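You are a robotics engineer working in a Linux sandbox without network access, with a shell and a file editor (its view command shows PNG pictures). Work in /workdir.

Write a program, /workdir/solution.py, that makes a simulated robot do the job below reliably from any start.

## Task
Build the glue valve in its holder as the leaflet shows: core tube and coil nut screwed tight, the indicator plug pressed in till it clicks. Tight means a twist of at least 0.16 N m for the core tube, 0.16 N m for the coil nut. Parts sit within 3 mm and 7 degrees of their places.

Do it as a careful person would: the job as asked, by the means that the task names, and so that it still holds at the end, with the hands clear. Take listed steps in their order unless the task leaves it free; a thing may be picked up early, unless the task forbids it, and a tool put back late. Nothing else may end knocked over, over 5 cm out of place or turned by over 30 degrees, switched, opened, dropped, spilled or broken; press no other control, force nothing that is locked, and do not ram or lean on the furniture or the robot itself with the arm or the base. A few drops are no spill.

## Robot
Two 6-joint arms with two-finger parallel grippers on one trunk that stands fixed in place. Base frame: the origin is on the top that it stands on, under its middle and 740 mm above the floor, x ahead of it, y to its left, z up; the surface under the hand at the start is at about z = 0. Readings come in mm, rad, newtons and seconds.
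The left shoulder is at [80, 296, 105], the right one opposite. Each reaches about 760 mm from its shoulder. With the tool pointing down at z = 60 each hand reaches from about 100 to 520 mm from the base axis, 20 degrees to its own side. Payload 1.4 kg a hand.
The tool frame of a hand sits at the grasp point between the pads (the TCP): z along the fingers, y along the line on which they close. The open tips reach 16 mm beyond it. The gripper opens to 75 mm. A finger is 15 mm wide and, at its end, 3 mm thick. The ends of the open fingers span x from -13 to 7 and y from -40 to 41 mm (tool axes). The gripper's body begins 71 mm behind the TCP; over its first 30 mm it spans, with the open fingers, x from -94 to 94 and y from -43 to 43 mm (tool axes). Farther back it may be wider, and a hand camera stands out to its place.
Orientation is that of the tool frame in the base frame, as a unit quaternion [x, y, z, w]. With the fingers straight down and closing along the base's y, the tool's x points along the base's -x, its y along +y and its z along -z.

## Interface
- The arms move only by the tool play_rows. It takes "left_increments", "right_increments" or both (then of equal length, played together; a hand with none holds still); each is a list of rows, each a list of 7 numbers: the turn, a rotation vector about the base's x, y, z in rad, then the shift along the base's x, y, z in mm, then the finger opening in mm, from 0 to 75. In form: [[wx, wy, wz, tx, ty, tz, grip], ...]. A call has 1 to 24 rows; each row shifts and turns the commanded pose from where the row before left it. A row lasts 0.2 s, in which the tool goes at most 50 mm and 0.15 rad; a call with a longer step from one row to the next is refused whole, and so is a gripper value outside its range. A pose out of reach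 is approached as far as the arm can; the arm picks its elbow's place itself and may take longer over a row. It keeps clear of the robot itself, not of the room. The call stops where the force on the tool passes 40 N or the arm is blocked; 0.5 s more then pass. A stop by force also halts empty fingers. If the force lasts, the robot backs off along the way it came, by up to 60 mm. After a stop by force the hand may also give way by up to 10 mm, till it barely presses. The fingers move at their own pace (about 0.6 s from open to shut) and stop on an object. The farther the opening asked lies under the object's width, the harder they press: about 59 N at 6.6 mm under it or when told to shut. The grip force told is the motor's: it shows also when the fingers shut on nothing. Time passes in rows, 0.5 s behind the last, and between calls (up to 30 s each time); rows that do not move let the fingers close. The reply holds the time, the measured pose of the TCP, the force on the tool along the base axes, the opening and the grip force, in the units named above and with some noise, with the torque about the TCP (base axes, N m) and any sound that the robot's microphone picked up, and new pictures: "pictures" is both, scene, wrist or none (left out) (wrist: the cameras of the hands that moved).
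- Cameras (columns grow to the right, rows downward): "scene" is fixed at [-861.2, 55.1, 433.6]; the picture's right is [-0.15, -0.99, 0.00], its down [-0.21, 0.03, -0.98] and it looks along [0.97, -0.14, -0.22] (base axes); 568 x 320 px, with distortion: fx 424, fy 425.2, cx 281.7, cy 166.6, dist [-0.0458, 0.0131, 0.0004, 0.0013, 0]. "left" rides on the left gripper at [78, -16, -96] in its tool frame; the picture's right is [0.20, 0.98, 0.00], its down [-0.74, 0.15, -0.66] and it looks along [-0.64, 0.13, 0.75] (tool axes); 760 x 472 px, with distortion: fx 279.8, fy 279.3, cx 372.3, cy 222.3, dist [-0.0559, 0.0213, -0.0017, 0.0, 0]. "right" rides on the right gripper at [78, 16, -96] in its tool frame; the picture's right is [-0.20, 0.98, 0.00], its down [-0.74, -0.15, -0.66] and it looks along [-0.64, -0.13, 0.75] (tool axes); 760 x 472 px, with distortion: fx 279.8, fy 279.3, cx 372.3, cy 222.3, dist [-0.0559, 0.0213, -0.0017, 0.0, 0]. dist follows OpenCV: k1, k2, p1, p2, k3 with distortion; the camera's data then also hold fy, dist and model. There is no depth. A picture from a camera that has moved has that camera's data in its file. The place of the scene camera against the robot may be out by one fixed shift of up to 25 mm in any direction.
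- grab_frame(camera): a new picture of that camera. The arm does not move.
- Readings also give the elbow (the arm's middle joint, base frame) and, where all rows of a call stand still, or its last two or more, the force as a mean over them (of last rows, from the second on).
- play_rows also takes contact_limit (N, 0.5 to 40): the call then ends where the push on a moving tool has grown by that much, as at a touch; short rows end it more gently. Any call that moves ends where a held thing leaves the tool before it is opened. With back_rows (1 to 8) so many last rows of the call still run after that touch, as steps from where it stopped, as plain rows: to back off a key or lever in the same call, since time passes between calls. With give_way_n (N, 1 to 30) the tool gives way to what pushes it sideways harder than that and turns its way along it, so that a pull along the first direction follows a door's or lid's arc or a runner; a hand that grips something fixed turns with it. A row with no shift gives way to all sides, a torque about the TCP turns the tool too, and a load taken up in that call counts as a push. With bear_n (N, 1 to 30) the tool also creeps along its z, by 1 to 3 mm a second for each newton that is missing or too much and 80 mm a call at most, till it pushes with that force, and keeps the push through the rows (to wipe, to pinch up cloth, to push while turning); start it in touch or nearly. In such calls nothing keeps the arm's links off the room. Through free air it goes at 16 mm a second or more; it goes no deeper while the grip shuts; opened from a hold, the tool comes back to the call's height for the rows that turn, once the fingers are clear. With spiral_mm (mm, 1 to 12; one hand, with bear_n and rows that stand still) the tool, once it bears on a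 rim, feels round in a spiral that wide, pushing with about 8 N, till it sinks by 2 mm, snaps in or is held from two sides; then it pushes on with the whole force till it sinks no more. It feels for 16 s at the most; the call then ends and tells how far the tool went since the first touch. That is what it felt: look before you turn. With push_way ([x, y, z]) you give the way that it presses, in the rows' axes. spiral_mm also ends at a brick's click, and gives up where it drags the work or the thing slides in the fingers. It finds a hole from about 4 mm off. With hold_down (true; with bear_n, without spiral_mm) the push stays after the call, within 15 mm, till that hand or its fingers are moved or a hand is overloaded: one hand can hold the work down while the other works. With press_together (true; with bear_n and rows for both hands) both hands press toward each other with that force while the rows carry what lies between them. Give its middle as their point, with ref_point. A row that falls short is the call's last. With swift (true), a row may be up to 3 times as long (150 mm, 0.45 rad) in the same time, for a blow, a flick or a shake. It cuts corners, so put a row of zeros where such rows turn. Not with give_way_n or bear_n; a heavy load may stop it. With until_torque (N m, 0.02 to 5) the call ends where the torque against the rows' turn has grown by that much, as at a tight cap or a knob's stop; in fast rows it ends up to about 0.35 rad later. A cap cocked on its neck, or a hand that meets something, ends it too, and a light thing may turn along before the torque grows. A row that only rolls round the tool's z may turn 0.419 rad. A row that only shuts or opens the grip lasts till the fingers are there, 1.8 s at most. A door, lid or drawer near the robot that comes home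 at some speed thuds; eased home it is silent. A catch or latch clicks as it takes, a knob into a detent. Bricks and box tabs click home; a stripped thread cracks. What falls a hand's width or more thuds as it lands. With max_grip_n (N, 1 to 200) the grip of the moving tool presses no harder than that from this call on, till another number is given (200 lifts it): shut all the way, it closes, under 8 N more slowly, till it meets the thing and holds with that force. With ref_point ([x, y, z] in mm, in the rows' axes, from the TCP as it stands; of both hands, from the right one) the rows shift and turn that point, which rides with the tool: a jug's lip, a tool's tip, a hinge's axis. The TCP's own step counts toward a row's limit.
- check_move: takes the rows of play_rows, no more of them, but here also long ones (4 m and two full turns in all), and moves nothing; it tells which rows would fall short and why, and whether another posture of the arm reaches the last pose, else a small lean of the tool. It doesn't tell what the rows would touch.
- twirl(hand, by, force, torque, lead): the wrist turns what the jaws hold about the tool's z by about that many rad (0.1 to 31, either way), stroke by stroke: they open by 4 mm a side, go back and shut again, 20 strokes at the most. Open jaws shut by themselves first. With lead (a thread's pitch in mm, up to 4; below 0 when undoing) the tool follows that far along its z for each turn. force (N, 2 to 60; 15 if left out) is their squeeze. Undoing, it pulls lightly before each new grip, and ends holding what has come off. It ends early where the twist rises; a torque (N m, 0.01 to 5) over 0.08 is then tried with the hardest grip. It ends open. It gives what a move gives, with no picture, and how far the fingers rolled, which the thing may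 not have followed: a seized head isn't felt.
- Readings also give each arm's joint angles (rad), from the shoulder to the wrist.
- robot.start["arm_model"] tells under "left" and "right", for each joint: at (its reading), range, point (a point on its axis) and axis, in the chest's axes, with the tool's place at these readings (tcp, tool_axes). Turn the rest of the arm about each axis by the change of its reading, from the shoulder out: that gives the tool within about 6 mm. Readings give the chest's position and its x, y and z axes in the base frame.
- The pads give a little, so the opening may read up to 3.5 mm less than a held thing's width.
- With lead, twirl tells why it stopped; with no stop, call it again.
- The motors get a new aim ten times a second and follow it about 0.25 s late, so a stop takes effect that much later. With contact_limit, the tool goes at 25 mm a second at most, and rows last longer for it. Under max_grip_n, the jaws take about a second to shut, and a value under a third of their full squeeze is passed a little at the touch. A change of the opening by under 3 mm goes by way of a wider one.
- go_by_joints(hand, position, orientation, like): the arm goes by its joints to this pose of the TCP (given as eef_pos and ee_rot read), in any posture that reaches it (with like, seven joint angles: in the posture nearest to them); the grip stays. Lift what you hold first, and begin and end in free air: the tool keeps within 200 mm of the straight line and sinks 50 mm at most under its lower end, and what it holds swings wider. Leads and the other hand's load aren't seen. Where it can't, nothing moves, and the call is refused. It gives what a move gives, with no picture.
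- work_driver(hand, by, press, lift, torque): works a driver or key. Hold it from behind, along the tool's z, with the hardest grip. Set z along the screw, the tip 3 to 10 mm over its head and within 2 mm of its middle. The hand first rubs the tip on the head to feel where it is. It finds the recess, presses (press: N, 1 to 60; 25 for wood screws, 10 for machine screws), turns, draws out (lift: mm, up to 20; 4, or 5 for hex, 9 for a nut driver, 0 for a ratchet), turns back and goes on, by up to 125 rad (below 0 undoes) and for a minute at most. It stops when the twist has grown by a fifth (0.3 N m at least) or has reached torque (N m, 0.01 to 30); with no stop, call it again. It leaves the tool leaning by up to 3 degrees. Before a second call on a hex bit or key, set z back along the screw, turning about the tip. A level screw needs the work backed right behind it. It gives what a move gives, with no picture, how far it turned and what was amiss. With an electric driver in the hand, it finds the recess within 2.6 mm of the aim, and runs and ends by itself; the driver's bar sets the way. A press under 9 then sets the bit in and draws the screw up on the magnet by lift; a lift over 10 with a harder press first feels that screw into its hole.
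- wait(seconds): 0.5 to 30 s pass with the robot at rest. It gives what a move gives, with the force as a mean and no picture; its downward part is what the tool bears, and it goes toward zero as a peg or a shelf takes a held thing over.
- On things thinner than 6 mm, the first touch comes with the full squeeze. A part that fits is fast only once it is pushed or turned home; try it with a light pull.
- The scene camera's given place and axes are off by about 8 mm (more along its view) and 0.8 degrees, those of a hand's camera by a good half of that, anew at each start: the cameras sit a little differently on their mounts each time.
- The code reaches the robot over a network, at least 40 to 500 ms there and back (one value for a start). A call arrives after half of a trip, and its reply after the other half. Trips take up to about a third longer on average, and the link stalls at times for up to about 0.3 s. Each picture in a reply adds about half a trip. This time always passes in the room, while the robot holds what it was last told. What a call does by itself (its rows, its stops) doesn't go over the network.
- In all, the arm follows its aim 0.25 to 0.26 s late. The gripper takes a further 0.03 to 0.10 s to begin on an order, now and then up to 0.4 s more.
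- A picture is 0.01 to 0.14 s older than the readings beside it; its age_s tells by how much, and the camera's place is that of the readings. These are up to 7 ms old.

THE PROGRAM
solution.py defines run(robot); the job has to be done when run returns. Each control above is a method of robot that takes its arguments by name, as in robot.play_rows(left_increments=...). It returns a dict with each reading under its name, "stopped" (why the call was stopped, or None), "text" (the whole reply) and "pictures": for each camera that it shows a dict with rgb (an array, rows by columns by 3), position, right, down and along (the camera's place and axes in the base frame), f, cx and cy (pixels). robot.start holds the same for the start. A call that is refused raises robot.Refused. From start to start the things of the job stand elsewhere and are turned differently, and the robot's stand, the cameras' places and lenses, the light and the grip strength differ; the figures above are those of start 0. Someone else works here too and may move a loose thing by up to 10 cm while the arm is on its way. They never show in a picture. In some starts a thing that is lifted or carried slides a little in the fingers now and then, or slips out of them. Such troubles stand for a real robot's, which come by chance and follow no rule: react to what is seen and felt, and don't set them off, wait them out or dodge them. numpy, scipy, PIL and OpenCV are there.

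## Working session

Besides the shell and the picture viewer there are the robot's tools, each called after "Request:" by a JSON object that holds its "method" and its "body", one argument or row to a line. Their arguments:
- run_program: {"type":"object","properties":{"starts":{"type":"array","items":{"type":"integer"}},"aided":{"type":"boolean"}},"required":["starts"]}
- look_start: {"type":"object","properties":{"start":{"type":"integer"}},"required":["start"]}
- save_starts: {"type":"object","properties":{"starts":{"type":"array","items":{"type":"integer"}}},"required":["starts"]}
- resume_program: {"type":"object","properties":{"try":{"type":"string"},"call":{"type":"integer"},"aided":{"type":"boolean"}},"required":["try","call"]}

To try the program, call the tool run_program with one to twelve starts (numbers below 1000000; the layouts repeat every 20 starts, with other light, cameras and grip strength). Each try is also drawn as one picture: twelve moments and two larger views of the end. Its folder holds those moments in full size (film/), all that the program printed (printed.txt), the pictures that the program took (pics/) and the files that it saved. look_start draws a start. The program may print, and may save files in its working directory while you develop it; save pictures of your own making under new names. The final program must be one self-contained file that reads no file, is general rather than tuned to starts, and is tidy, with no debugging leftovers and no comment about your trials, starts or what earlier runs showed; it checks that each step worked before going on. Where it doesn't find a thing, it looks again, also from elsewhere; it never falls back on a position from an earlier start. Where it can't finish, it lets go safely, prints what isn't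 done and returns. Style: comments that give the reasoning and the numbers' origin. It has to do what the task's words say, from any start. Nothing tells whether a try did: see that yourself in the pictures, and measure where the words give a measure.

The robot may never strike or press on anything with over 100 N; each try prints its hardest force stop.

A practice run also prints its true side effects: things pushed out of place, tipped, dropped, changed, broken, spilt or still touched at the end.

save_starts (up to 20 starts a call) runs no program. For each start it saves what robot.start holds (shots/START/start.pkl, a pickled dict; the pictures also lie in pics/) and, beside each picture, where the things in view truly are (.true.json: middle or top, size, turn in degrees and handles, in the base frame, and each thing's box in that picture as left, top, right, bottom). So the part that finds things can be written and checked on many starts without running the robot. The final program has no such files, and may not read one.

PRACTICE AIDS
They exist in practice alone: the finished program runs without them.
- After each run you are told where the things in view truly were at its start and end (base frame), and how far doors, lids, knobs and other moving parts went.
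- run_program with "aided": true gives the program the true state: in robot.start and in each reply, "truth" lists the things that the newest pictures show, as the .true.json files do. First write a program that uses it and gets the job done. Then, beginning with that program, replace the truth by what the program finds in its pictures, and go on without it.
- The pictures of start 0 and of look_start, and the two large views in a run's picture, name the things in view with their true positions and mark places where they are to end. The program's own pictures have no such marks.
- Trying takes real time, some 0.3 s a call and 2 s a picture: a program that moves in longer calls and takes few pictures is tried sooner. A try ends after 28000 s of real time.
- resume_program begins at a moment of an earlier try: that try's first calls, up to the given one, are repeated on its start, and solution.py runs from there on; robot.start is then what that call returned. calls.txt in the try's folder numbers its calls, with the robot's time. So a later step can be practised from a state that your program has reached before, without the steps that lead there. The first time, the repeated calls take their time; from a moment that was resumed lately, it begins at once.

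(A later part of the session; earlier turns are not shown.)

```bash
cd /workdir && cat src/d_view.py src/e_links.py src/f_belief.py
```

```text
# ---------------------------------------------------------------- pictures

class View:
    """A picture without lens distortion, and the pose T of its camera."""

    def __init__(self, picture, T):
        self.T = T
        self.K = np.array([[picture['f'], 0, picture['cx']],
                           [0, picture.get('fy', picture['f']), picture['cy']], [0, 0, 1]])
        self.size = np.array(picture['rgb'].shape[1::-1])
        maps = cv2.initUndistortRectifyMap(self.K, np.array(picture.get('dist', np.zeros(5)), float), None,
                                           self.K, tuple(map(int, self.size)), cv2.CV_32FC1)
        self.rgb = cv2.remap(picture['rgb'], *maps, cv2.INTER_CUBIC, borderMode=cv2.BORDER_REPLICATE)
        lab = cv2.cvtColor(self.rgb.astype(np.float32) / 255, cv2.COLOR_RGB2Lab)
        self.lab = cv2.GaussianBlur(lab, (0, 0), .6)
        # Edge directions as doubled angles, so that both sides of a line agree; a step
        # of 3 Lab units a pixel, a little above the grain, counts half.
        gx, gy = (cv2.Sobel(self.lab, cv2.CV_32F, *d) / 8 for d in ((1, 0), (0, 1)))
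        xx, xy, yy = (gx * gx).sum(2), (gx * gy).sum(2), (gy * gy).sum(2)
        self.grain = cv2.GaussianBlur(np.dstack([xx - yy, 2 * xy]) / (xx + yy + 9)[..., None], (0, 0), 1)

    @property
    def eye(self):
        return self.T[:3, 3]

    def pixels(self, points):
        c = (points - self.eye) @ self.T[:3, :3]
        return c[..., :2] / np.maximum(c[..., 2:], 1) * self.K.diagonal()[:2] + self.K[:2, 2]

    def rays(self, uv):
        flat = (np.asarray(uv, float) - self.K[:2, 2]) / self.K.diagonal()[:2]
        return unit(np.concatenate([flat, np.ones_like(flat[..., :1])], -1)) @ self.T[:3, :3].T

    def at_height(self, uv, z):
        d = self.rays(uv)
        return self.eye + d * (z - self.eye[2]) / np.minimum(d[..., 2:], -1e-3)

    def shows(self, points, hiding=()):
        uv = self.pixels(points)
        ok = ((uv > 3) & (uv < self.size - 4)).all(1)
        sight = points[ok] - self.eye
        ok[ok] = first_hit(hiding, self.eye, unit(sight)) > norm(sight) - .4
        return ok

    def outline(self, model, T, hiding=(), spacing=3.):
        """Visible edge points of a model, their pixels, and the normals of the edges there."""
        gap = spacing * norm(self.eye - T[:3, 3]) / self.K[0, 0]
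        points, ways = map(np.vstack, zip(*(solid.edges(apply(inv(T), self.eye), gap) for solid in model)))
        points, ways = apply(T, points), ways @ T[:3, :3].T
        ok = self.shows(points, [(model, T), *hiding])
        uv = self.pixels(points[ok])
        along = unit(self.pixels(points[ok] + .1 * ways[ok]) - uv)
        return points[ok], uv, along[:, ::-1] * [-1, 1]

    def nearest_edges(self, uv, normals, reach):
        """Offset (pixels) and weight (0 to 1) of the best edge along each normal."""
        steps = np.arange(-reach - 1, reach + 1.01, .5)
        at = uv[:, None] + steps[:, None] * normals[:, None]
        along = normals[:, None, ::-1] * [1, -1]
        colour = sum(sample(self.lab, at + k * along) for k in (-1, 0, 1)) / 3
        slope = norm(colour[:, 2:] - colour[:, :-2])
        before, here, after = slope[:, :-2], slope[:, 1:-1], slope[:, 2:]
        peak = (here >= before) & (here > after)
        offset = steps[2:-2] + .25 * (before - after) / np.minimum(before - 2 * here + after, -1e-6)
        merit = np.where(peak, here / (here + 4) * np.exp(-.5 * (offset / (.6 * reach)) ** 2), 0)
        best = np.arange(len(uv)), merit.argmax(1)
        return offset[best] * peak[best], peak[best] * here[best] ** 2 / (here[best] ** 2 + 9)

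    def sensitivity(self, points, normals, origin):
        """Pixels along the normals for each change of a pose at `origin`."""
        c = (points - self.eye) @ self.T[:3, :3]
        m = normals * self.K.diagonal()[:2]
        g = np.c_[m, -(m * c[:, :2]).sum(1) / c[:, 2]] / c[:, 2:] @ self.T[:3, :3].T
        return np.c_[g, np.cross(points - origin, g)]

    def slide(self, model, T, cov, hiding=()):
        """Shift a model, as far as `cov` (3 x 3) allows, till it lies on edges. Gives pose and score."""
        points, uv, n = self.outline(model, T, hiding, 4.)
        if len(uv) < 8:
            return T, 0
        middle = points.mean(0)
        A = self.sensitivity(np.array([middle, middle]), np.eye(2), middle)[:, :3]
        S = A @ cov @ A.T + .3 * np.eye(2)
        shifts = np.mgrid[-45:46, -45:46].reshape(2, -1).T
        doubt = (shifts @ inv(S) * shifts).sum(1)
        shifts, doubt = shifts[doubt < 11], doubt[doubt < 11]
        grain = sample(self.grain, uv + shifts[:, None])
        score = (grain[..., 0] * (n[:, 0] ** 2 - n[:, 1] ** 2) + grain[..., 1] * 2 * n.prod(1)).mean(1) - doubt / 200
        return pose(cov @ A.T @ inv(S) @ shifts[score.argmax()]) @ T, score.max()


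def sample(image, uv):
    uv = uv.astype(np.float32)
    return cv2.remap(image, uv[..., 0], uv[..., 1], cv2.INTER_LINEAR, borderMode=cv2.BORDER_REPLICATE)


class Fit:
    """A model laid on the edges of a picture, near a pose that is known to `cov`.

    quality is the share of its edges that were found. info and pull are the picture's own
    part of the normal equations for the change from the expected pose.
    """

    def __init__(self, view, model, expected, cov, hiding=(), start=None, reaches=(5, 3.5, 2.5, 1.5, 1.5)):
        self.T = expected if start is None else start
        self.quality, self.count, self.surprise = 0, 0, 0
        prior = inv(cov + spread(.01, .01))
        for reach in reaches:
            points, uv, normals = view.outline(model, self.T, hiding)
            if len(uv) < 8:
                self.quality = 0
                return
            offset, weight = view.nearest_edges(uv, normals, reach)
            A = view.sensitivity(points, normals, self.T[:3, 3])
            so_far, step = change_to(self.T, expected), np.zeros(6)
            for _ in range(5):
                miss = offset - A @ step
                weighted = A.T * weight / (1 + (miss / (.35 * reach)) ** 2) ** 2
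                self.info = weighted @ A
                step = np.linalg.solve(self.info + prior, weighted @ offset - prior @ so_far)
            self.T = nudge(self.T, step)
        change = change_to(self.T, expected)
        self.pull = (self.info + prior) @ change
        self.surprise = np.sqrt(change @ prior @ change)
        self.quality, self.count = np.mean(weight * np.exp(-.5 * (miss / .6) ** 2)), len(uv)


# ---------------------------------------------------------------- kinematics

JOINTS = [0, 1, 3, 4, 5, 6]                 # of the seven readings, the third is no joint


class Links:
    """An arm as drawn: a swivel, three parallel hinges, a wrist swing and a roll.

    Its tool stands at Rz(q0) Ry(q1 + q2 + q3) Rx(q4) Rz(q5), and the last two axes meet, so
    both ways of the kinematics have a closed form. The methods take stacks of postures.
    """

    def __init__(self, model, chest):
        point, axis = np.array(model['point'])[JOINTS] + chest, np.array(model['axis'])[JOINTS]
        self.sense = np.where([1, 0, 0, 0, 1, 1], np.sign(axis[0, 2]), 1)   # one arm counts mirrored
        self.range = np.sort(self.posture(np.transpose(model['range'])), axis=0).T
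        wrist = point[4] + axis[4] * (axis[4] @ (point[5] - point[4]))
        chain = np.array([*point[:4], wrist, np.array(model['tcp']) + chest])
        self.base = chain[0]
        frames = self.frames(self.posture(model['at']))[[0, 1, 2, 3, 5]]
        self.links = np.einsum('kji,kj->ki', frames, np.diff(chain, axis=0)) * [1, 0, 1]

    def posture(self, readings):
        return (np.array(readings)[..., JOINTS] - [0, 0, 0, 0, np.pi / 2, 0]) * self.sense

    @staticmethod
    def frames(q):
        turns = rot(q[..., None] * [Z, Y, Y, Y, X, Z])
        return np.stack(list(itertools.accumulate(np.moveaxis(turns, -3, 0), np.matmul)), -3)

    def chain(self, q):
        """Tool pose; points on the six axes; the six axes."""
        R = self.frames(q)
        steps = (R[..., [0, 1, 2, 3, 5], :, :] @ self.links[..., None])[..., 0]
        points = self.base + np.cumsum(np.insert(steps, 0, 0, axis=-2), -2)
        axes = (R @ np.array([Z, Y, Y, Y, X, Z])[..., None])[..., 0]
        return pose(points[..., 5, :], R[..., 5, :, :]), points[..., [0, 1, 2, 3, 4, 4], :], axes

    def tool(self, q):
        return self.chain(q)[0]

    def jacobian(self, q):
        T, points, axes = self.chain(q)
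        return np.vstack([np.cross(axes, T[:3, 3] - points).T, axes.T])

    def angles(self, T):
        """Joint angles (elbow up) for tool poses; NaN where the arm is too short."""
        wrist = T[..., :3, 3] - T[..., :3, :3] @ self.links[4] - self.base
        swivel = np.arctan2(wrist[..., 1], wrist[..., 0])
        M = rot(-swivel[..., None] * Z) @ T[..., :3, :3]
        pitch = np.arctan2(M[..., 0, 2], M[..., 2, 2]) % (2 * np.pi)
        # In the arm's plane, as complex numbers z + i x, a hinge multiplies by exp(i q).
        post, upper, fore, palm = self.links[:4, 2] + 1j * self.links[:4, 0]
        span = wrist[..., 2] + 1j * norm(wrist[..., :2]) - post - palm * np.exp(1j * pitch)
        with np.errstate(invalid='ignore'):
            bend = np.arccos((abs(span) ** 2 - abs(upper) ** 2 - abs(fore) ** 2) / (2 * abs(upper * fore)))
        elbow = bend - np.angle(fore / upper)
        shoulder = np.angle(span * np.conj(upper + fore * np.exp(1j * elbow)))
        return np.stack([swivel, shoulder, elbow, pitch - shoulder - elbow,
                         -np.arcsin(M[..., 1, 2].clip(-1, 1)), np.arctan2(M[..., 1, 0], M[..., 1, 1])], -1)

    def slack(self, q):
        """Degrees to the nearest joint limit; negative where q is no solution."""
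        room = np.minimum(q - self.range[:, 0], self.range[:, 1] - q).min(-1)
        return np.nan_to_num(room / DEG, nan=-90)

    def weight(self, q):
        """Torque of the arm's weight on each joint (N m), from rough masses of the links."""
        T, points, axes = self.chain(q)
        hand = T[..., :3, 3] + T[..., :3, :3] @ [-30, 0, -85]
        middles = np.stack([*np.moveaxis(points[..., 1:5, :] + points[..., 2:, :], -2, 0) / 2, hand], -2)
        beyond = np.triu(np.ones((6, 6)))[:, 1:] * [1.3, 1., .45, .4, .75]
        lever = beyond @ middles - beyond.sum(1)[:, None] * points
        return (np.cross(lever, -9.81e-3 * Z) * axes).sum(-1)


# ---------------------------------------------------------------- what is known, and how well

class Belief:
    """One Kalman filter over the arms' errors, the cameras' mounts and the poses of all things.

    A frame is a pair: a pose, and its Jacobian by the filter's state.
    """

    def __init__(self, sizes):
        ends = np.cumsum(list(sizes.values()))
        self.rows = {key: slice(end - n, end) for (key, n), end in zip(sizes.items(), ends)}
        self.value = {}
        self.P = np.zeros((ends[-1], ends[-1]))

    def put(self, key, value, cov, tie=None):
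        """Set a block anew; `tie` tells how it depends on the present state."""
        rows = self.rows[key]
        tie = np.zeros((len(cov), len(self.P))) if tie is None else tie
        cross = tie @ self.P
        self.P[rows], self.P[:, rows] = cross, cross.T
        self.P[rows, rows] = cross @ tie.T + cov
        self.value[key] = value

    def loosen(self, key, cov):
        self.P[self.rows[key], self.rows[key]] += cov

    def fade(self, key, keep, cov):
        rows = self.rows[key]
        self.put(key, keep * self.value[key], cov, keep * np.eye(len(self.P))[rows])

    def ground(self):
        return np.eye(4), np.zeros((6, len(self.P)))

    def frame(self, key, parent):
        (T, G), local = parent, self.value[key]
        G = carry(T[:3, :3] @ local[:3, 3]) @ G
        G[:, self.rows[key]] += twice(T)
        return T @ local, G

    def cov(self, G):
        return G @ self.P @ G.T

    def learn(self, G, info, pull):
        """Take in a measurement of G x, given by its normal equations."""
        gain = self.P @ G.T @ inv(np.eye(len(G)) + info @ self.cov(G))
        step = gain @ pull
        self.P -= gain @ info @ G @ self.P
        self.P = (self.P + self.P.T) / 2
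        for key, old in self.value.items():
            change = step[self.rows[key]]
            self.value[key] = nudge(old, change) if old.ndim == 2 else old + change


def against(frame, other):
    """Jacobian of one frame as it appears to another (in the base's axes)."""
    return frame[1] - carry(frame[0][:3, 3] - other[0][:3, 3]) @ other[1]


# The links stand off the motors' readings by fixed offsets, by bending under their weight
# (degrees per N m), by play (degrees, behind the last movement) and by a rest that changes
# with the posture. Means and spreads were measured by looking at the holder from many sides.
ERRORS = np.r_[np.zeros(6), 0, .05, .15, .3, .7, 0, -.1, -.04, -.01, -.04, -.08, -.08] * DEG
ERRORS_SD = np.r_[np.full(6, 1.5), 0, .05, .08, .3, .4, 0, .04, .03, .03, .04, .04, .04] * DEG
REST_SD = np.array([.06, .06, .08, .15, .15, .15]) * DEG


class Arm:
    """An arm as it truly stands."""

    def __init__(self, name, start, belief):
        self.name, self.belief = name, belief
        self.links = Links(start['arm_model'][name], np.array(start['chest position']))
        self.q = self.links.posture(start[name + '_joint angles'])
        self.play = np.zeros(6)
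        self.read(start)
        picture = start['pictures'][name]
        axes = np.array([picture['right'], picture['down'], picture['along']]).T
        given = pose(picture['position'], rot(rotvec(axes)))
        belief.put((name, 'errors'), ERRORS, np.diag(ERRORS_SD ** 2))
        belief.put((name, 'rest'), np.zeros(6), np.diag(REST_SD ** 2))
        belief.put((name, 'foot'), pose(self.links.base), spread(.5, .1))
        belief.put((name, 'flange'), np.eye(4), spread(.7, .3))
        belief.put((name, 'camera'), inv(self.links.tool(self.q)) @ given, spread(5, .5))

    @staticmethod
    def blocks(name):
        return {(name, key): 18 if key == 'errors' else 6 for key in ('errors', 'rest', 'foot', 'flange', 'camera')}

    def read(self, reply):
        """Joint angles are told to 0.03 degrees, the tool's place to 0.1 mm: use both."""
        q = self.links.posture(reply[self.name + '_joint angles'])
        J = self.links.jacobian(q)[:3]
        miss = reply[self.name + '_eef_pos'] - self.links.tool(q)[:3, 3]
        q += J.T @ np.linalg.solve(J @ J.T + (.1 / .03 / DEG) ** 2 * np.eye(3), miss)
        moved, self.q = q - self.q, q
        self.play = np.clip(self.play + moved / (.1 * DEG), -1, 1)
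        self.opening = reply[self.name + '_opening']
        if (self.name, 'rest') in self.belief.value:
            keep = np.exp(-norm(moved) / .6)
            jitter = np.minimum(.015 * DEG + .1 * abs(moved), .04 * DEG)
            self.belief.fade((self.name, 'rest'), keep, np.diag((1 - keep ** 2) * REST_SD ** 2 + jitter ** 2))

    def causes(self, q, play):
        """What each of the 18 error numbers is multiplied by, as three rows of six."""
        return np.stack(np.broadcast_arrays(1., self.links.weight(q), play), -2)

    def error(self, q, play):
        errors, rest = (self.belief.value[self.name, key] for key in ('errors', 'rest'))
        return (self.causes(q, play) * errors.reshape(3, 6)).sum(-2) + rest

    def tool_frame(self, q=None, play=None):
        q, play = (self.q, self.play) if q is None else (q, play)
        true = q + self.error(q, play)
        foot, G = self.belief.frame((self.name, 'foot'), self.belief.ground())
        T = foot @ pose(-self.links.base) @ self.links.tool(true)
        G, J = carry(T[:3, 3] - foot[:3, 3]) @ G, self.links.jacobian(true)
        G[:, self.belief.rows[self.name, 'errors']] = np.tile(J, 3) * self.causes(q, play).ravel()
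        G[:, self.belief.rows[self.name, 'rest']] = J
        return self.belief.frame((self.name, 'flange'), (T, G))

    def camera_frame(self, *stance):
        return self.belief.frame((self.name, 'camera'), self.tool_frame(*stance))

    @property
    def T(self):
        return self.tool_frame()[0]

    def tool(self, q):
        """True tool poses at these readings."""
        foot, flange = (self.belief.value[self.name, key] for key in ('foot', 'flange'))
        return foot @ pose(-self.links.base) @ self.links.tool(q + self.error(q, self.play)) @ flange

    def angles(self, T):
        """The readings at which the tool truly has these poses."""
        foot, flange = (self.belief.value[self.name, key] for key in ('foot', 'flange'))
        q = true = self.links.angles(pose(self.links.base) @ inv(foot) @ T @ inv(flange))
        for _ in range(2):
            q = true - self.error(q, self.play)
        return q
```

```bash
cd /workdir && cat src/g_world.py src/h_find.py src/i_room.py src/j_motion.py
```

```text
# ---------------------------------------------------------------- the bench as it is seen

class Shot(View):
    """A hand camera's picture, with the stance of the arm that took it."""

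    def __init__(self, picture, arm):
        self.arm, self.stance = arm, (arm.q, arm.play)
        self.hand, self.seen = hand_model(round(arm.opening)), {}
        super().__init__(picture, np.eye(4))
        self.refresh()

    def refresh(self):
        self.frame = self.arm.camera_frame(*self.stance)
        self.T = self.frame[0]
        self.own_hand = self.hand, self.arm.tool_frame(*self.stance)[0]

    def free(self):
        """Mask of the pixels that the own hand does not hide."""
        uv = np.mgrid[1:self.size[1] + 2:3, 1:self.size[0] + 2:3][::-1].transpose(1, 2, 0)
        clear = np.isinf(first_hit([self.own_hand], self.eye, self.rays(uv).reshape(-1, 3)))
        clear = cv2.erode(clear.reshape(uv.shape[:2]).astype(np.uint8), np.ones((3, 3)))
        return cv2.resize(clear, None, fx=3, fy=3, interpolation=cv2.INTER_NEAREST)[:self.size[1], :self.size[0]] > 0

    def floor(self):
        """Where each pixel's ray meets the bench."""
        return self.at_height(np.mgrid[:self.size[1], :self.size[0]][::-1].transpose(1, 2, 0), 0)

    def tint(self):
        """log(red / green), log(blue / green) and log(green), each less the bench's own.

        Taken against the wood, they hardly change with the light or the camera's colour cast.
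        """
        r, g, b = np.log(cv2.GaussianBlur(self.rgb.astype(np.float32), (0, 0), .7) + 6).transpose(2, 0, 1)
        tint = np.dstack([r - g, b - g, g])
        wood = self.free & (norm(self.floor - self.eye) < 650)
        wood &= tint[..., 0] - tint[..., 1] > np.percentile((tint[..., 0] - tint[..., 1])[wood], 80) - .25
        return tint - np.median(tint[wood], axis=0)


class World:
    """The arms and the things, as far as they have been seen."""

    def __init__(self, start):
        self.belief = Belief({**Arm.blocks('right'), **Arm.blocks('left'), **dict.fromkeys(MODELS, 6)})
        self.arms = {name: Arm(name, start, self.belief) for name in HANDS}
        self.carrier = {}               # for each known thing: the arm that holds it, or None

    def frame(self, name):
        arm = self.carrier[name]
        return self.belief.frame(name, arm.tool_frame() if arm else self.belief.ground())

    def at(self, name):
        return self.frame(name)[0]

    def placed(self, but=()):
        return [(MODELS[name], self.at(name)) for name in self.carrier if name not in but]

    def set_down(self, name, T, cov):
        self.carrier[name] = None
        self.belief.put(name, T, cov)

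    def is_bare(self, spot, radius):
        return True

    def respin(self, name):
        """Turn a round part that lies about its own axis, till its x is up."""
        up = self.at(name)[2, :2]
        if norm(up) > .5:
            self.belief.value[name] = self.belief.value[name] @ turn(Z, heading(up))

    def hiding(self, shot, but=()):
        hands = [shot.own_hand] + [(hand_model(round(arm.opening)), arm.T) for arm in self.arms.values() if arm is not shot.arm]
        return hands + self.placed(but)

    def fit(self, shot, name, extra=0.):
        """Look for a known thing where it should be; `extra` widens the search."""
        shot.refresh()
        frame, hiding = self.frame(name), self.hiding(shot, but=[name])
        T, cov = frame[0], self.belief.cov(against(frame, shot.frame)) + self.blur(shot, name, frame[0]) + extra
        middle = carry(T[:3, :3] @ corners_of(MODELS[name]).mean(0))[:3]
        return Fit(shot, MODELS[name], T, cov, hiding, shot.slide(MODELS[name], T, middle @ cov @ middle.T, hiding)[0])

    def slip(self, name):
        """How a held part may slide and turn between the pads (covariance in the tool's axes)."""
        held = self.belief.value[name]
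        down = self.carrier[name].T[2, :3] * [1, 0, 1]
        cov = spread((2, .03, 2), (.1, 5, .1))
        cov[:3, :3] += 3 ** 2 * np.outer(down, down)
        return carry(held[:3, 3] - PAD) @ cov @ carry(held[:3, 3] - PAD).T

    @staticmethod
    def blur(shot, name, T):
        """What no number of edge points removes: a fifth of a pixel, and 0.2 mm in the model's size."""
        corners = corners_of(MODELS[name])
        lever, size = T[:3, :3] @ corners.mean(0), np.sort(np.ptp(corners, axis=0))[1] / 2
        sight = T[:3, 3] + lever - shot.eye
        cov = spread(.2 * norm(sight) / shot.K[0, 0], .2 + np.degrees(.1 / size))
        cov[:3, :3] += (.2 / size) ** 2 * np.outer(sight, sight)
        return carry(-lever) @ cov @ carry(-lever).T

    def absorb(self, shot, name, fit):
        frame = self.frame(name)
        damp = inv(np.eye(6) + fit.info @ self.blur(shot, name, frame[0]))
        self.belief.learn(against(frame, shot.frame), damp @ fit.info, damp @ fit.pull)
        shot.refresh()

    def track(self, shot, names=None):
        """Fit the known things, the surest first. Leaves each one's quality in shot.seen."""
        doubt = {name: self.belief.cov(against(self.frame(name), shot.frame))[:3, :3].trace() for name in self.carrier}
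        for name in sorted(names or doubt, key=lambda name: (name != 'holder', doubt[name])):
            if name == 'leaflet' or name != 'holder' and norm(self.at(name)[:3, 3] - shot.eye) > 380:
                continue
            fit, arm = self.fit(shot, name), self.carrier[name]
            if arm:
                slid = self.fit(shot, name, twice(arm.T) @ self.slip(name) @ twice(arm.T).T)
                if slid.quality > max(1.3 * fit.quality, .35):
                    self.belief.loosen(name, self.slip(name))
                    fit = slid
            if fit.count >= 20:
                shot.seen[name] = fit
                if fit.quality > .35 and fit.surprise < 5:
                    self.absorb(shot, name, fit)

    def attach(self, name, arm):
        """From now on a thing goes with this arm's tool, or (None) stays on the bench."""
        frame, parent = self.frame(name), arm.tool_frame() if arm else self.belief.ground()
        self.belief.put(name, inv(parent[0]) @ frame[0], np.zeros((6, 6)), twice(parent[0]).T @ against(frame, parent))
        self.carrier[name] = arm

    def grasped(self, name, arm):
        """The fingers have shut: that moves a part to their middle and its axis into their plane."""
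        self.attach(name, arm)
        held = self.belief.value[name]
        lever = held[:3, 2] * (held[:3, 2] @ (PAD - held[:3, 3]))
        self.belief.loosen(name, carry(-lever) @ spread((.25, 1, .25), (2, 1, 2)) @ carry(-lever).T)
        A = np.array([carry(lever)[1] / .2, np.r_[0, 0, 0, np.cross(held[:3, 2], Y)] / (.5 * DEG)])
        miss = -np.array([(held[1, 3] + lever[1]) / .2, held[1, 2] / (.5 * DEG)])
        self.belief.learn(np.eye(len(self.belief.P))[self.belief.rows[name]], A.T @ A, A.T @ miss)

    def learn_camera(self, arm, pictures):
        """Place the camera on its hand by the two fingertips.

        The brightest value of each pixel over several pictures leaves the dark fingers on a
        clean ground. The end of a finger, as it shows, is 6.5 mm ahead of the TCP, 1.6 mm
        outside its pad and 16 mm along the tool.
        """
        key = arm.name, 'camera'
        given = self.belief.value[key]
        view = View({**pictures[0], 'rgb': np.max([p['rgb'] for p in pictures], axis=0)}, given)
        tips = np.array([[6.5, s * (arm.opening / 2 + 1.6), 16] for s in (1, -1)])
        seen = [finger_end(view.lab[..., 0], *uv) for uv in view.pixels(tips).astype(int)]
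        tips, seen, normals = np.repeat(tips, 2, 0), np.repeat(seen, 2, 0), np.tile(np.eye(2), (2, 1))
        G = np.eye(len(self.belief.P))[self.belief.rows[key]]
        change = np.zeros(6)
        for _ in range(4):
            view.T = nudge(given, change)
            A = -view.sensitivity(tips, normals, view.eye) / .3         # good to 0.3 pixels
            pull = A.T @ (((seen - view.pixels(tips)) * normals).sum(1) / .3 + A @ change)
            change = np.linalg.solve(A.T @ A + inv(self.belief.cov(G)), pull)
        self.belief.learn(G, A.T @ A, pull)


def finger_end(lightness, u, v, zoom=6):
    """The highest pixel of the dark wedge that comes into the patch round (u, v) from below."""
    patch = cv2.resize(lightness[v - 45:v + 60, u - 50:u + 50], None, fx=zoom, fy=zoom, interpolation=cv2.INTER_CUBIC)
    level = (np.percentile(patch[-10 * zoom:], 3) + np.median(patch)) / 2
    for _ in range(2):
        labels = cv2.connectedComponents((patch < level).astype(np.uint8))[1]
        rows, columns = np.nonzero(labels == np.bincount(labels[-5 * zoom:].ravel(), minlength=2)[1:].argmax() + 1)
        y = rows.min()
        x = columns[rows < y + 2.5 * zoom].mean()
        near = patch[max(y - 5 * zoom, 0):y + 10 * zoom, max(int(x) - 8 * zoom, 0):int(x) + 8 * zoom]
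        level = np.percentile(near, [3, 70]).mean()
    return np.array([u - 50, v - 45]) + (np.array([x, y]) + .5) / zoom - .5


# ---------------------------------------------------------------- finding things

def blobs(mask, least):
    """Pixel lists of the connected regions of a mask."""
    n, labels, stats, _ = cv2.connectedComponentsWithStats(mask.astype(np.uint8))
    return [np.argwhere(labels == k)[:, ::-1] for k in range(1, n) if stats[k, cv2.CC_STAT_AREA] >= least]


def holder_guesses(world, shot):
    """Fits of the holder to the maroon patches of a picture, as (score, pose)."""
    shot.refresh()
    red, blue, light = shot.tint.transpose(2, 0, 1)
    maroon = shot.free & (red > .08) & (blue > -.1) & (red + blue > .22) & (light < -.2) & (norm(shot.floor - shot.eye) < 750)
    model, found = MODELS['holder'], []
    for uv in blobs(cv2.morphologyEx(maroon.astype(np.uint8), cv2.MORPH_CLOSE, np.ones((7, 7))), 150):
        (x, y), size, angle = cv2.minAreaRect(shot.at_height(uv, 7)[:, :2].astype(np.float32))
        if not (90 < max(size) < 170 and 55 < min(size) < 120):        # the plate is 124 x 88
            continue
        for yaw in angle + np.arange(0, 360, 90):
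            T = pose((x, y, 0)) @ turn(Z, yaw)
            start = shot.slide(model, T, np.diag([50, 50, 1]), [shot.own_hand])[0]
            fit = Fit(shot, model, T, spread(25, (4, 4, 8)), [shot.own_hand], start, (7, 5, 4, 3, 2, 1.5, 1.5))
            found.append((fit.quality * min(1, fit.count / 200) ** .5, fit))
    return sorted(found, key=lambda f: -f[0])


# ---------------------------------------------------------------- room to move

def finger_balls():
    """Balls (x, y from the pad, z, radius) that fill a finger's wedge."""
    balls = []
    for z in (14.5, 11, 7, 2, -4, -11, -20, -30, -41, -53):
        far, thick = np.interp(-z, [-14, 8, 58], [-2.7, -21.6, -62]), np.interp(-z, [-16, 8, 58], [3.2, 6.2, 26])
        r = thick / 2
        balls += [(x, r, z, r) for x in np.linspace(7.3 - r, far + r, int(np.clip((7.3 - far) / thick, 3, 5)))]
    return np.array(balls)


FINGER = finger_balls()
PALM = np.array([(x, y, -75, 14) for x in (-58, -40, -22) for y in (-50, -25, 0, 25, 50)]
                + [(-44, 0, -112, 42), (-44, 0, -160, 42), (30, 0, -105, 24), (78, 16, -98, 22), (78, -16, -98, 22)])
POLE = [Lathe('grey', [(62, 0), (62, 110), (30, 110), (30, 900)])]      # the camera mast between the arms
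HAND = np.vstack([FINGER, FINGER * [1, -1, 1, 1], PALM])
FINGERTIP = HAND[:, 2] > -25


def hand_balls(opening):
    """The hand's balls for an opening, or for a stack of them."""
    outward = np.outer(np.repeat([1, -1, 0], [len(FINGER), len(FINGER), len(PALM)]), [0, .5, 0, 0])
    return HAND + np.multiply.outer(opening, outward)


@functools.lru_cache
def part_points(name):
    """Points on a part's edges, as balls of no size."""
    points = np.vstack([solid.edges(eye, 7)[0] for solid in MODELS[name] for eye in (np.array([300, 200, 400.]), np.array([-300, -200, -400.]))])
    points = points[np.unique(np.round(points / 5), axis=0, return_index=True)[1]]
    return np.c_[points, np.zeros(len(points))]


def moved_balls(T, balls):
    centres = balls[..., :3] @ np.swapaxes(T[..., :3, :3], -1, -2) + T[..., None, :3, 3]
    return np.concatenate([centres, np.broadcast_to(balls[..., 3:], centres.shape[:-1] + (1,))], -1)


def link_balls(arm, q):
    """Balls along the upper arm, forearm and wrist; the links are up to 80 mm thick."""
    joints = arm.links.chain(q)[1]
    share = np.linspace(0, 1, 6)[:, None]
    centres = np.concatenate([joints[..., k, None, :] * (1 - share) + joints[..., k + 1, None, :] * share for k in (1, 2)]
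                             + [joints[..., 4:5, :]], -2)
    return np.concatenate([centres, np.full(centres.shape[:-1] + (1,), 45.)], -1)


def gap_to(placed, balls, far=40.):
    """Least distance, up to `far`, of each set of balls (n, m, 4) from (model, pose) pairs."""
    flat = balls.reshape(-1, 4)
    gap = np.full(len(flat), far)
    for model, T in placed:
        local, corners = apply(inv(T), flat[:, :3]), corners_of(model)
        outside = np.maximum(corners.min(0) - local, local - corners.max(0)).max(1)
        near = np.flatnonzero(outside - flat[:, 3] < gap)
        for solid in model if len(near) else ():
            gap[near] = np.minimum(gap[near], solid.distance(local[near]) - flat[near, 3])
    return gap.reshape(balls.shape[:-1]).min(-1)


def height_of(balls):
    return (balls[..., 2] - balls[..., 3]).min(-1)


# ---------------------------------------------------------------- moving

# Friction keeps each joint behind its aim: degrees going up and going down, and degrees more for
# each N m that it carries. Measured at the ends of slow moves.
LAG = np.array([[.3, .4, .85, .75, .8, .7], [.3, .45, 1.15, .55, .8, .9]]) * DEG
LAG_BY_LOAD = np.array([[0, .065, 0, 0, 0, 0], [0, .12, 0, .7, 0, 0]]) * DEG
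LEVER = np.array([380, 380, 300, 240, 170, 90.])     # about how many mm of the hand a rad of each joint moves


class Rig:
    """The robot's controls, for arms that stick and trail."""

    def __init__(self, robot):
        self.robot, self.reply, self.world = robot, robot.start, World(robot.start)
        for arm in self.world.arms.values():
            arm.aim, arm.grip = arm.q, 75.
            arm.kick = np.zeros((2, 6))             # what a pulse needs beyond the lag to start a joint

    def call(self, control, **arguments):
        self.reply = getattr(self.robot, control)(**arguments)
        for arm in self.world.arms.values():
            arm.read(self.reply)
        return self.reply

    def play(self, arm, aims, **options):
        """Give the motors these aims, one a row. Returns why the robot stopped, if it did."""
        if arm.links.slack(np.array(aims)).min() < -4:
            raise Trouble('a move leaves the reach of the %s arm' % arm.name)
        path = [arm.aim]
        for aim in np.clip(aims, *(arm.links.range + [.006, -.006]).T):
            change = change_to(*arm.links.tool(np.array([aim, path[-1]])))
            n = int(max(norm(change[:3]) / 45, norm(change[3:]) / .14)) + 1     # the limits of a row
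            path += list(np.linspace(path[-1], aim, n + 1)[1:])
        poses = arm.links.tool(np.array(path))
        rows = [[*map(float, np.roll(change_to(b, a), 3)), float(arm.grip)] for a, b in zip(poses, poses[1:])]
        for first in range(0, len(rows), 24):
            self.call('play_rows', **{arm.name + '_increments': rows[first:first + 24]}, **options)
            if stopped := self.reply['stopped']:
                self.realign(arm)
                return stopped
            if 'short by' in self.reply['text']:
                self.realign(arm)
                raise Trouble('the %s arm fell short of its aim' % arm.name)
        arm.aim = path[-1]

    def realign(self, arm):
        """Give the present pose as the aim.

        Rows count from the last aim, and their sum drifts from it by 0.01 degrees a call; after
        a stop it is not known at all.
        """
        arm.aim = arm.q
        with contextlib.suppress(self.robot.Refused):
            self.call('go_by_joints', hand=arm.name, position=list(self.reply[arm.name + '_eef_pos']),
                      orientation=list(self.reply[arm.name + '_ee_rot']), like=list(self.reply[arm.name + '_joint angles']))

    @staticmethod
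    def lag(arm, q, way):
        return np.where(way > 0, *LAG + LAG_BY_LOAD * abs(arm.links.weight(q)))

    def follow(self, arm, path, **options):
        """Lead the joints through these postures, each aim ahead by the joint's lag."""
        path = np.vstack([arm.q, path])
        aims, way, mark = [], np.zeros(6), path[0]
        for q in path[1:]:
            clear = abs(q - mark) > .1 * DEG
            way, mark = np.where(clear, np.sign(q - mark), way), np.where(clear, q, mark)
            aims.append(q + way * self.lag(arm, q, way))
        aims = [aim if abs(arm.links.angles(arm.links.tool(aim)) - aim).max() < .01 else q for aim, q in zip(aims, path[1:])]
        return self.play(arm, aims + aims[-1:], **options)

    def pulse(self, arm, wanted):
        """Move joints by fractions of a degree.

        A joint that is pulled steadily breaks loose with a jump of 0.3 degrees. A short pull
        that is taken back moves it by about 0.7 of what lies beyond a threshold; the
        thresholds are learnt from what each pulse did.
        """
        before, way = arm.q, np.sign(wanted)
        side = (way < 0).astype(int), np.arange(6)
        beyond = np.minimum(abs(wanted) / .7, abs(wanted) + .15 * DEG)
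        size = 1.05 * self.lag(arm, before, way) + arm.kick[side] + beyond
        self.play(arm, [before + way * size] * 2 + [before + wanted])
        done = (arm.q - before) * way
        short = abs(wanted) - done + np.where(done < .04 * DEG, .06 * DEG, 0)
        arm.kick[side] = np.clip(arm.kick[side] + abs(way) * np.clip(.8 * short, -.25 * DEG, .25 * DEG), -.5 * DEG, .7 * DEG)

    def settle(self, arm, goal, point=None, mm=.3, degrees=.6, height=.8, tries=12):
        """Bring the tool to a pose. `point` (tool frame) is what has to be right to `mm` sideways."""
        point = pose(np.zeros(3) if point is None else point)
        scale = 1 / np.r_[mm, mm, height, np.full(3, degrees * DEG)]
        subsets = np.array(list(itertools.product((0, 1), repeat=6)))
        for k in range(tries + 1):
            T = arm.T
            miss = change_to(goal @ point, T @ point) * scale
            if max(norm(miss[:2]), abs(miss[2]), norm(miss[3:])) < 1:
                return True
            if k == tries:
                return False
            # Each joint that moves adds an error of its own, so move as few as will do.
            J = scale[:, None] * (carry(T[:3, :3] @ point[:3, 3]) @ arm.links.jacobian(arm.q))
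            A = J * subsets[:, None, :]
            steps = np.linalg.solve(A.transpose(0, 2, 1) @ A + np.eye(6), (miss @ A)[..., None])[..., 0]
            scatter = norm(J.T) * (.04 * DEG + .15 * abs(steps)) * subsets
            self.pulse(arm, steps[(norm(miss - steps @ J.T) ** 2 + norm(scatter) ** 2).argmin()])

    def line(self, arm, goal, step=8., **options):
        """Go straight to a pose, `step` mm a row."""
        T = arm.T
        change = change_to(goal, T)
        n = int(max(norm(change[:3]) / step, norm(change[3:]) * 200 / step)) + 1
        path = arm.angles(np.array([nudge(T, change * k / n) for k in range(1, n + 1)]))
        if arm.links.slack(path).min() < 0:
            raise Trouble('a straight move leaves the reach of the %s arm' % arm.name)
        return self.follow(arm, path, **options)

    def held_by(self, arm):
        return next((name for name, carrier in self.world.carrier.items() if carrier is arm), None)

    def room(self, arm, q):
        """For postures: the distance from all known things, and the height above the bench."""
        held = self.held_by(arm)
        balls = hand_balls(arm.opening)
        if held:
            balls = np.vstack([balls, moved_balls(self.world.belief.value[held], part_points(held))])
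        balls = np.concatenate([moved_balls(arm.tool(q), balls), link_balls(arm, q)[:, 2:]], 1)
        gap = np.minimum(gap_to(self.world.placed(but=[held]) + [(POLE, np.eye(4))], balls), self.gap_to_other_arm(arm, balls))
        return np.c_[gap, height_of(balls)]

    def gap_to_other_arm(self, arm, balls):
        """Less 70 mm: at up to that distance the robot's own guard stops the arms."""
        other, = set(self.world.arms.values()) - {arm}
        theirs = np.vstack([moved_balls(other.T, hand_balls(other.opening)[::3]), moved_balls(other.T, PALM), link_balls(other, other.q)])
        mine = balls[:, (balls[0, :, 3] > 10) | (np.arange(balls.shape[1]) % 5 == 0), None]
        return (norm(mine[..., :3] - theirs[:, :3]) - mine[..., 3] - theirs[:, 3]).min((1, 2)) - 70

    def route(self, arm, goal):
        """Postures from here to `goal` that keep 20 mm from things and 75 mm above the bench.

        The height clears any loose part, wherever someone may have put it. Both margins
        shrink toward the ends. Detours lift the hand by leaning the shoulder back.
        """
        ends = np.array([arm.q, goal])
        at_ends, chance = self.room(arm, ends), np.random.default_rng(0)
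        lifts = [(a, b) for a in (0, 8, 16, 28) for b in (0, 8, 16, 28)]
        detours = [ends - np.outer(lift, [0, DEG, 0, 0, 0, 0]) for lift in sorted(lifts, key=sum)]
        detours += [ends + chance.normal([0, -.4, 0, 0, 0, 0], [.2, .5, .3, .4, .2, .5], (2, 6)) * k / 150 for k in range(20, 220)]
        for via in detours:
            corners = [ends[0], *via, ends[1]]
            path = np.vstack([np.linspace(a, b, int(norm((b - a) * LEVER) / 12) + 2)[1:] for a, b in zip(corners, corners[1:])])
            if arm.links.slack(via).min() < min(2, arm.links.slack(ends).min()):
                continue
            from_ends = norm(arm.tool(path)[:, None, :3, 3] - arm.tool(ends)[:, :3, 3])
            needed = np.minimum([20, 75], (at_ends - 1 + from_ends[..., None] * [.1, .4]).min(1))
            if (self.room(arm, path) > needed).all():
                return corners
        raise Trouble('no free way for the %s arm' % arm.name)

    def travel(self, arm, goal):
        """Go to a posture through free air, slowly near both ends."""
        corners = np.array(self.route(arm, goal))
        arm.kick *= .6
        marks = np.r_[0, np.cumsum(norm(np.diff(corners, axis=0) * LEVER) + 1e-6)]
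        steps, s = list(marks[1:]), 0
        while (s := s + min(42, 8 + .6 * min(s, marks[-1] - s))) < marks[-1] - 3:
            if abs(marks - s).min() > 4:
                steps.append(s)
        steps = np.unique(np.round(steps, 3))
        stopped = self.follow(arm, np.array([np.interp(steps, marks, joint) for joint in corners.T]).T)
        if stopped:
            raise Trouble('the %s arm was stopped on its way: %s' % (arm.name, stopped))
        self.realign(arm)

    def fingers(self, arm, opening, force=200):
        arm.grip = opening
        self.play(arm, [arm.aim], max_grip_n=force)

    def picture(self, arm):
        self.play(arm, [arm.aim], pictures='wrist')
        return self.reply['pictures'][arm.name]

    def look(self, arm):
        """Take a picture and correct the poses of all that it shows."""
        shot = Shot(self.picture(arm), arm)
        self.world.track(shot)
        return shot
```

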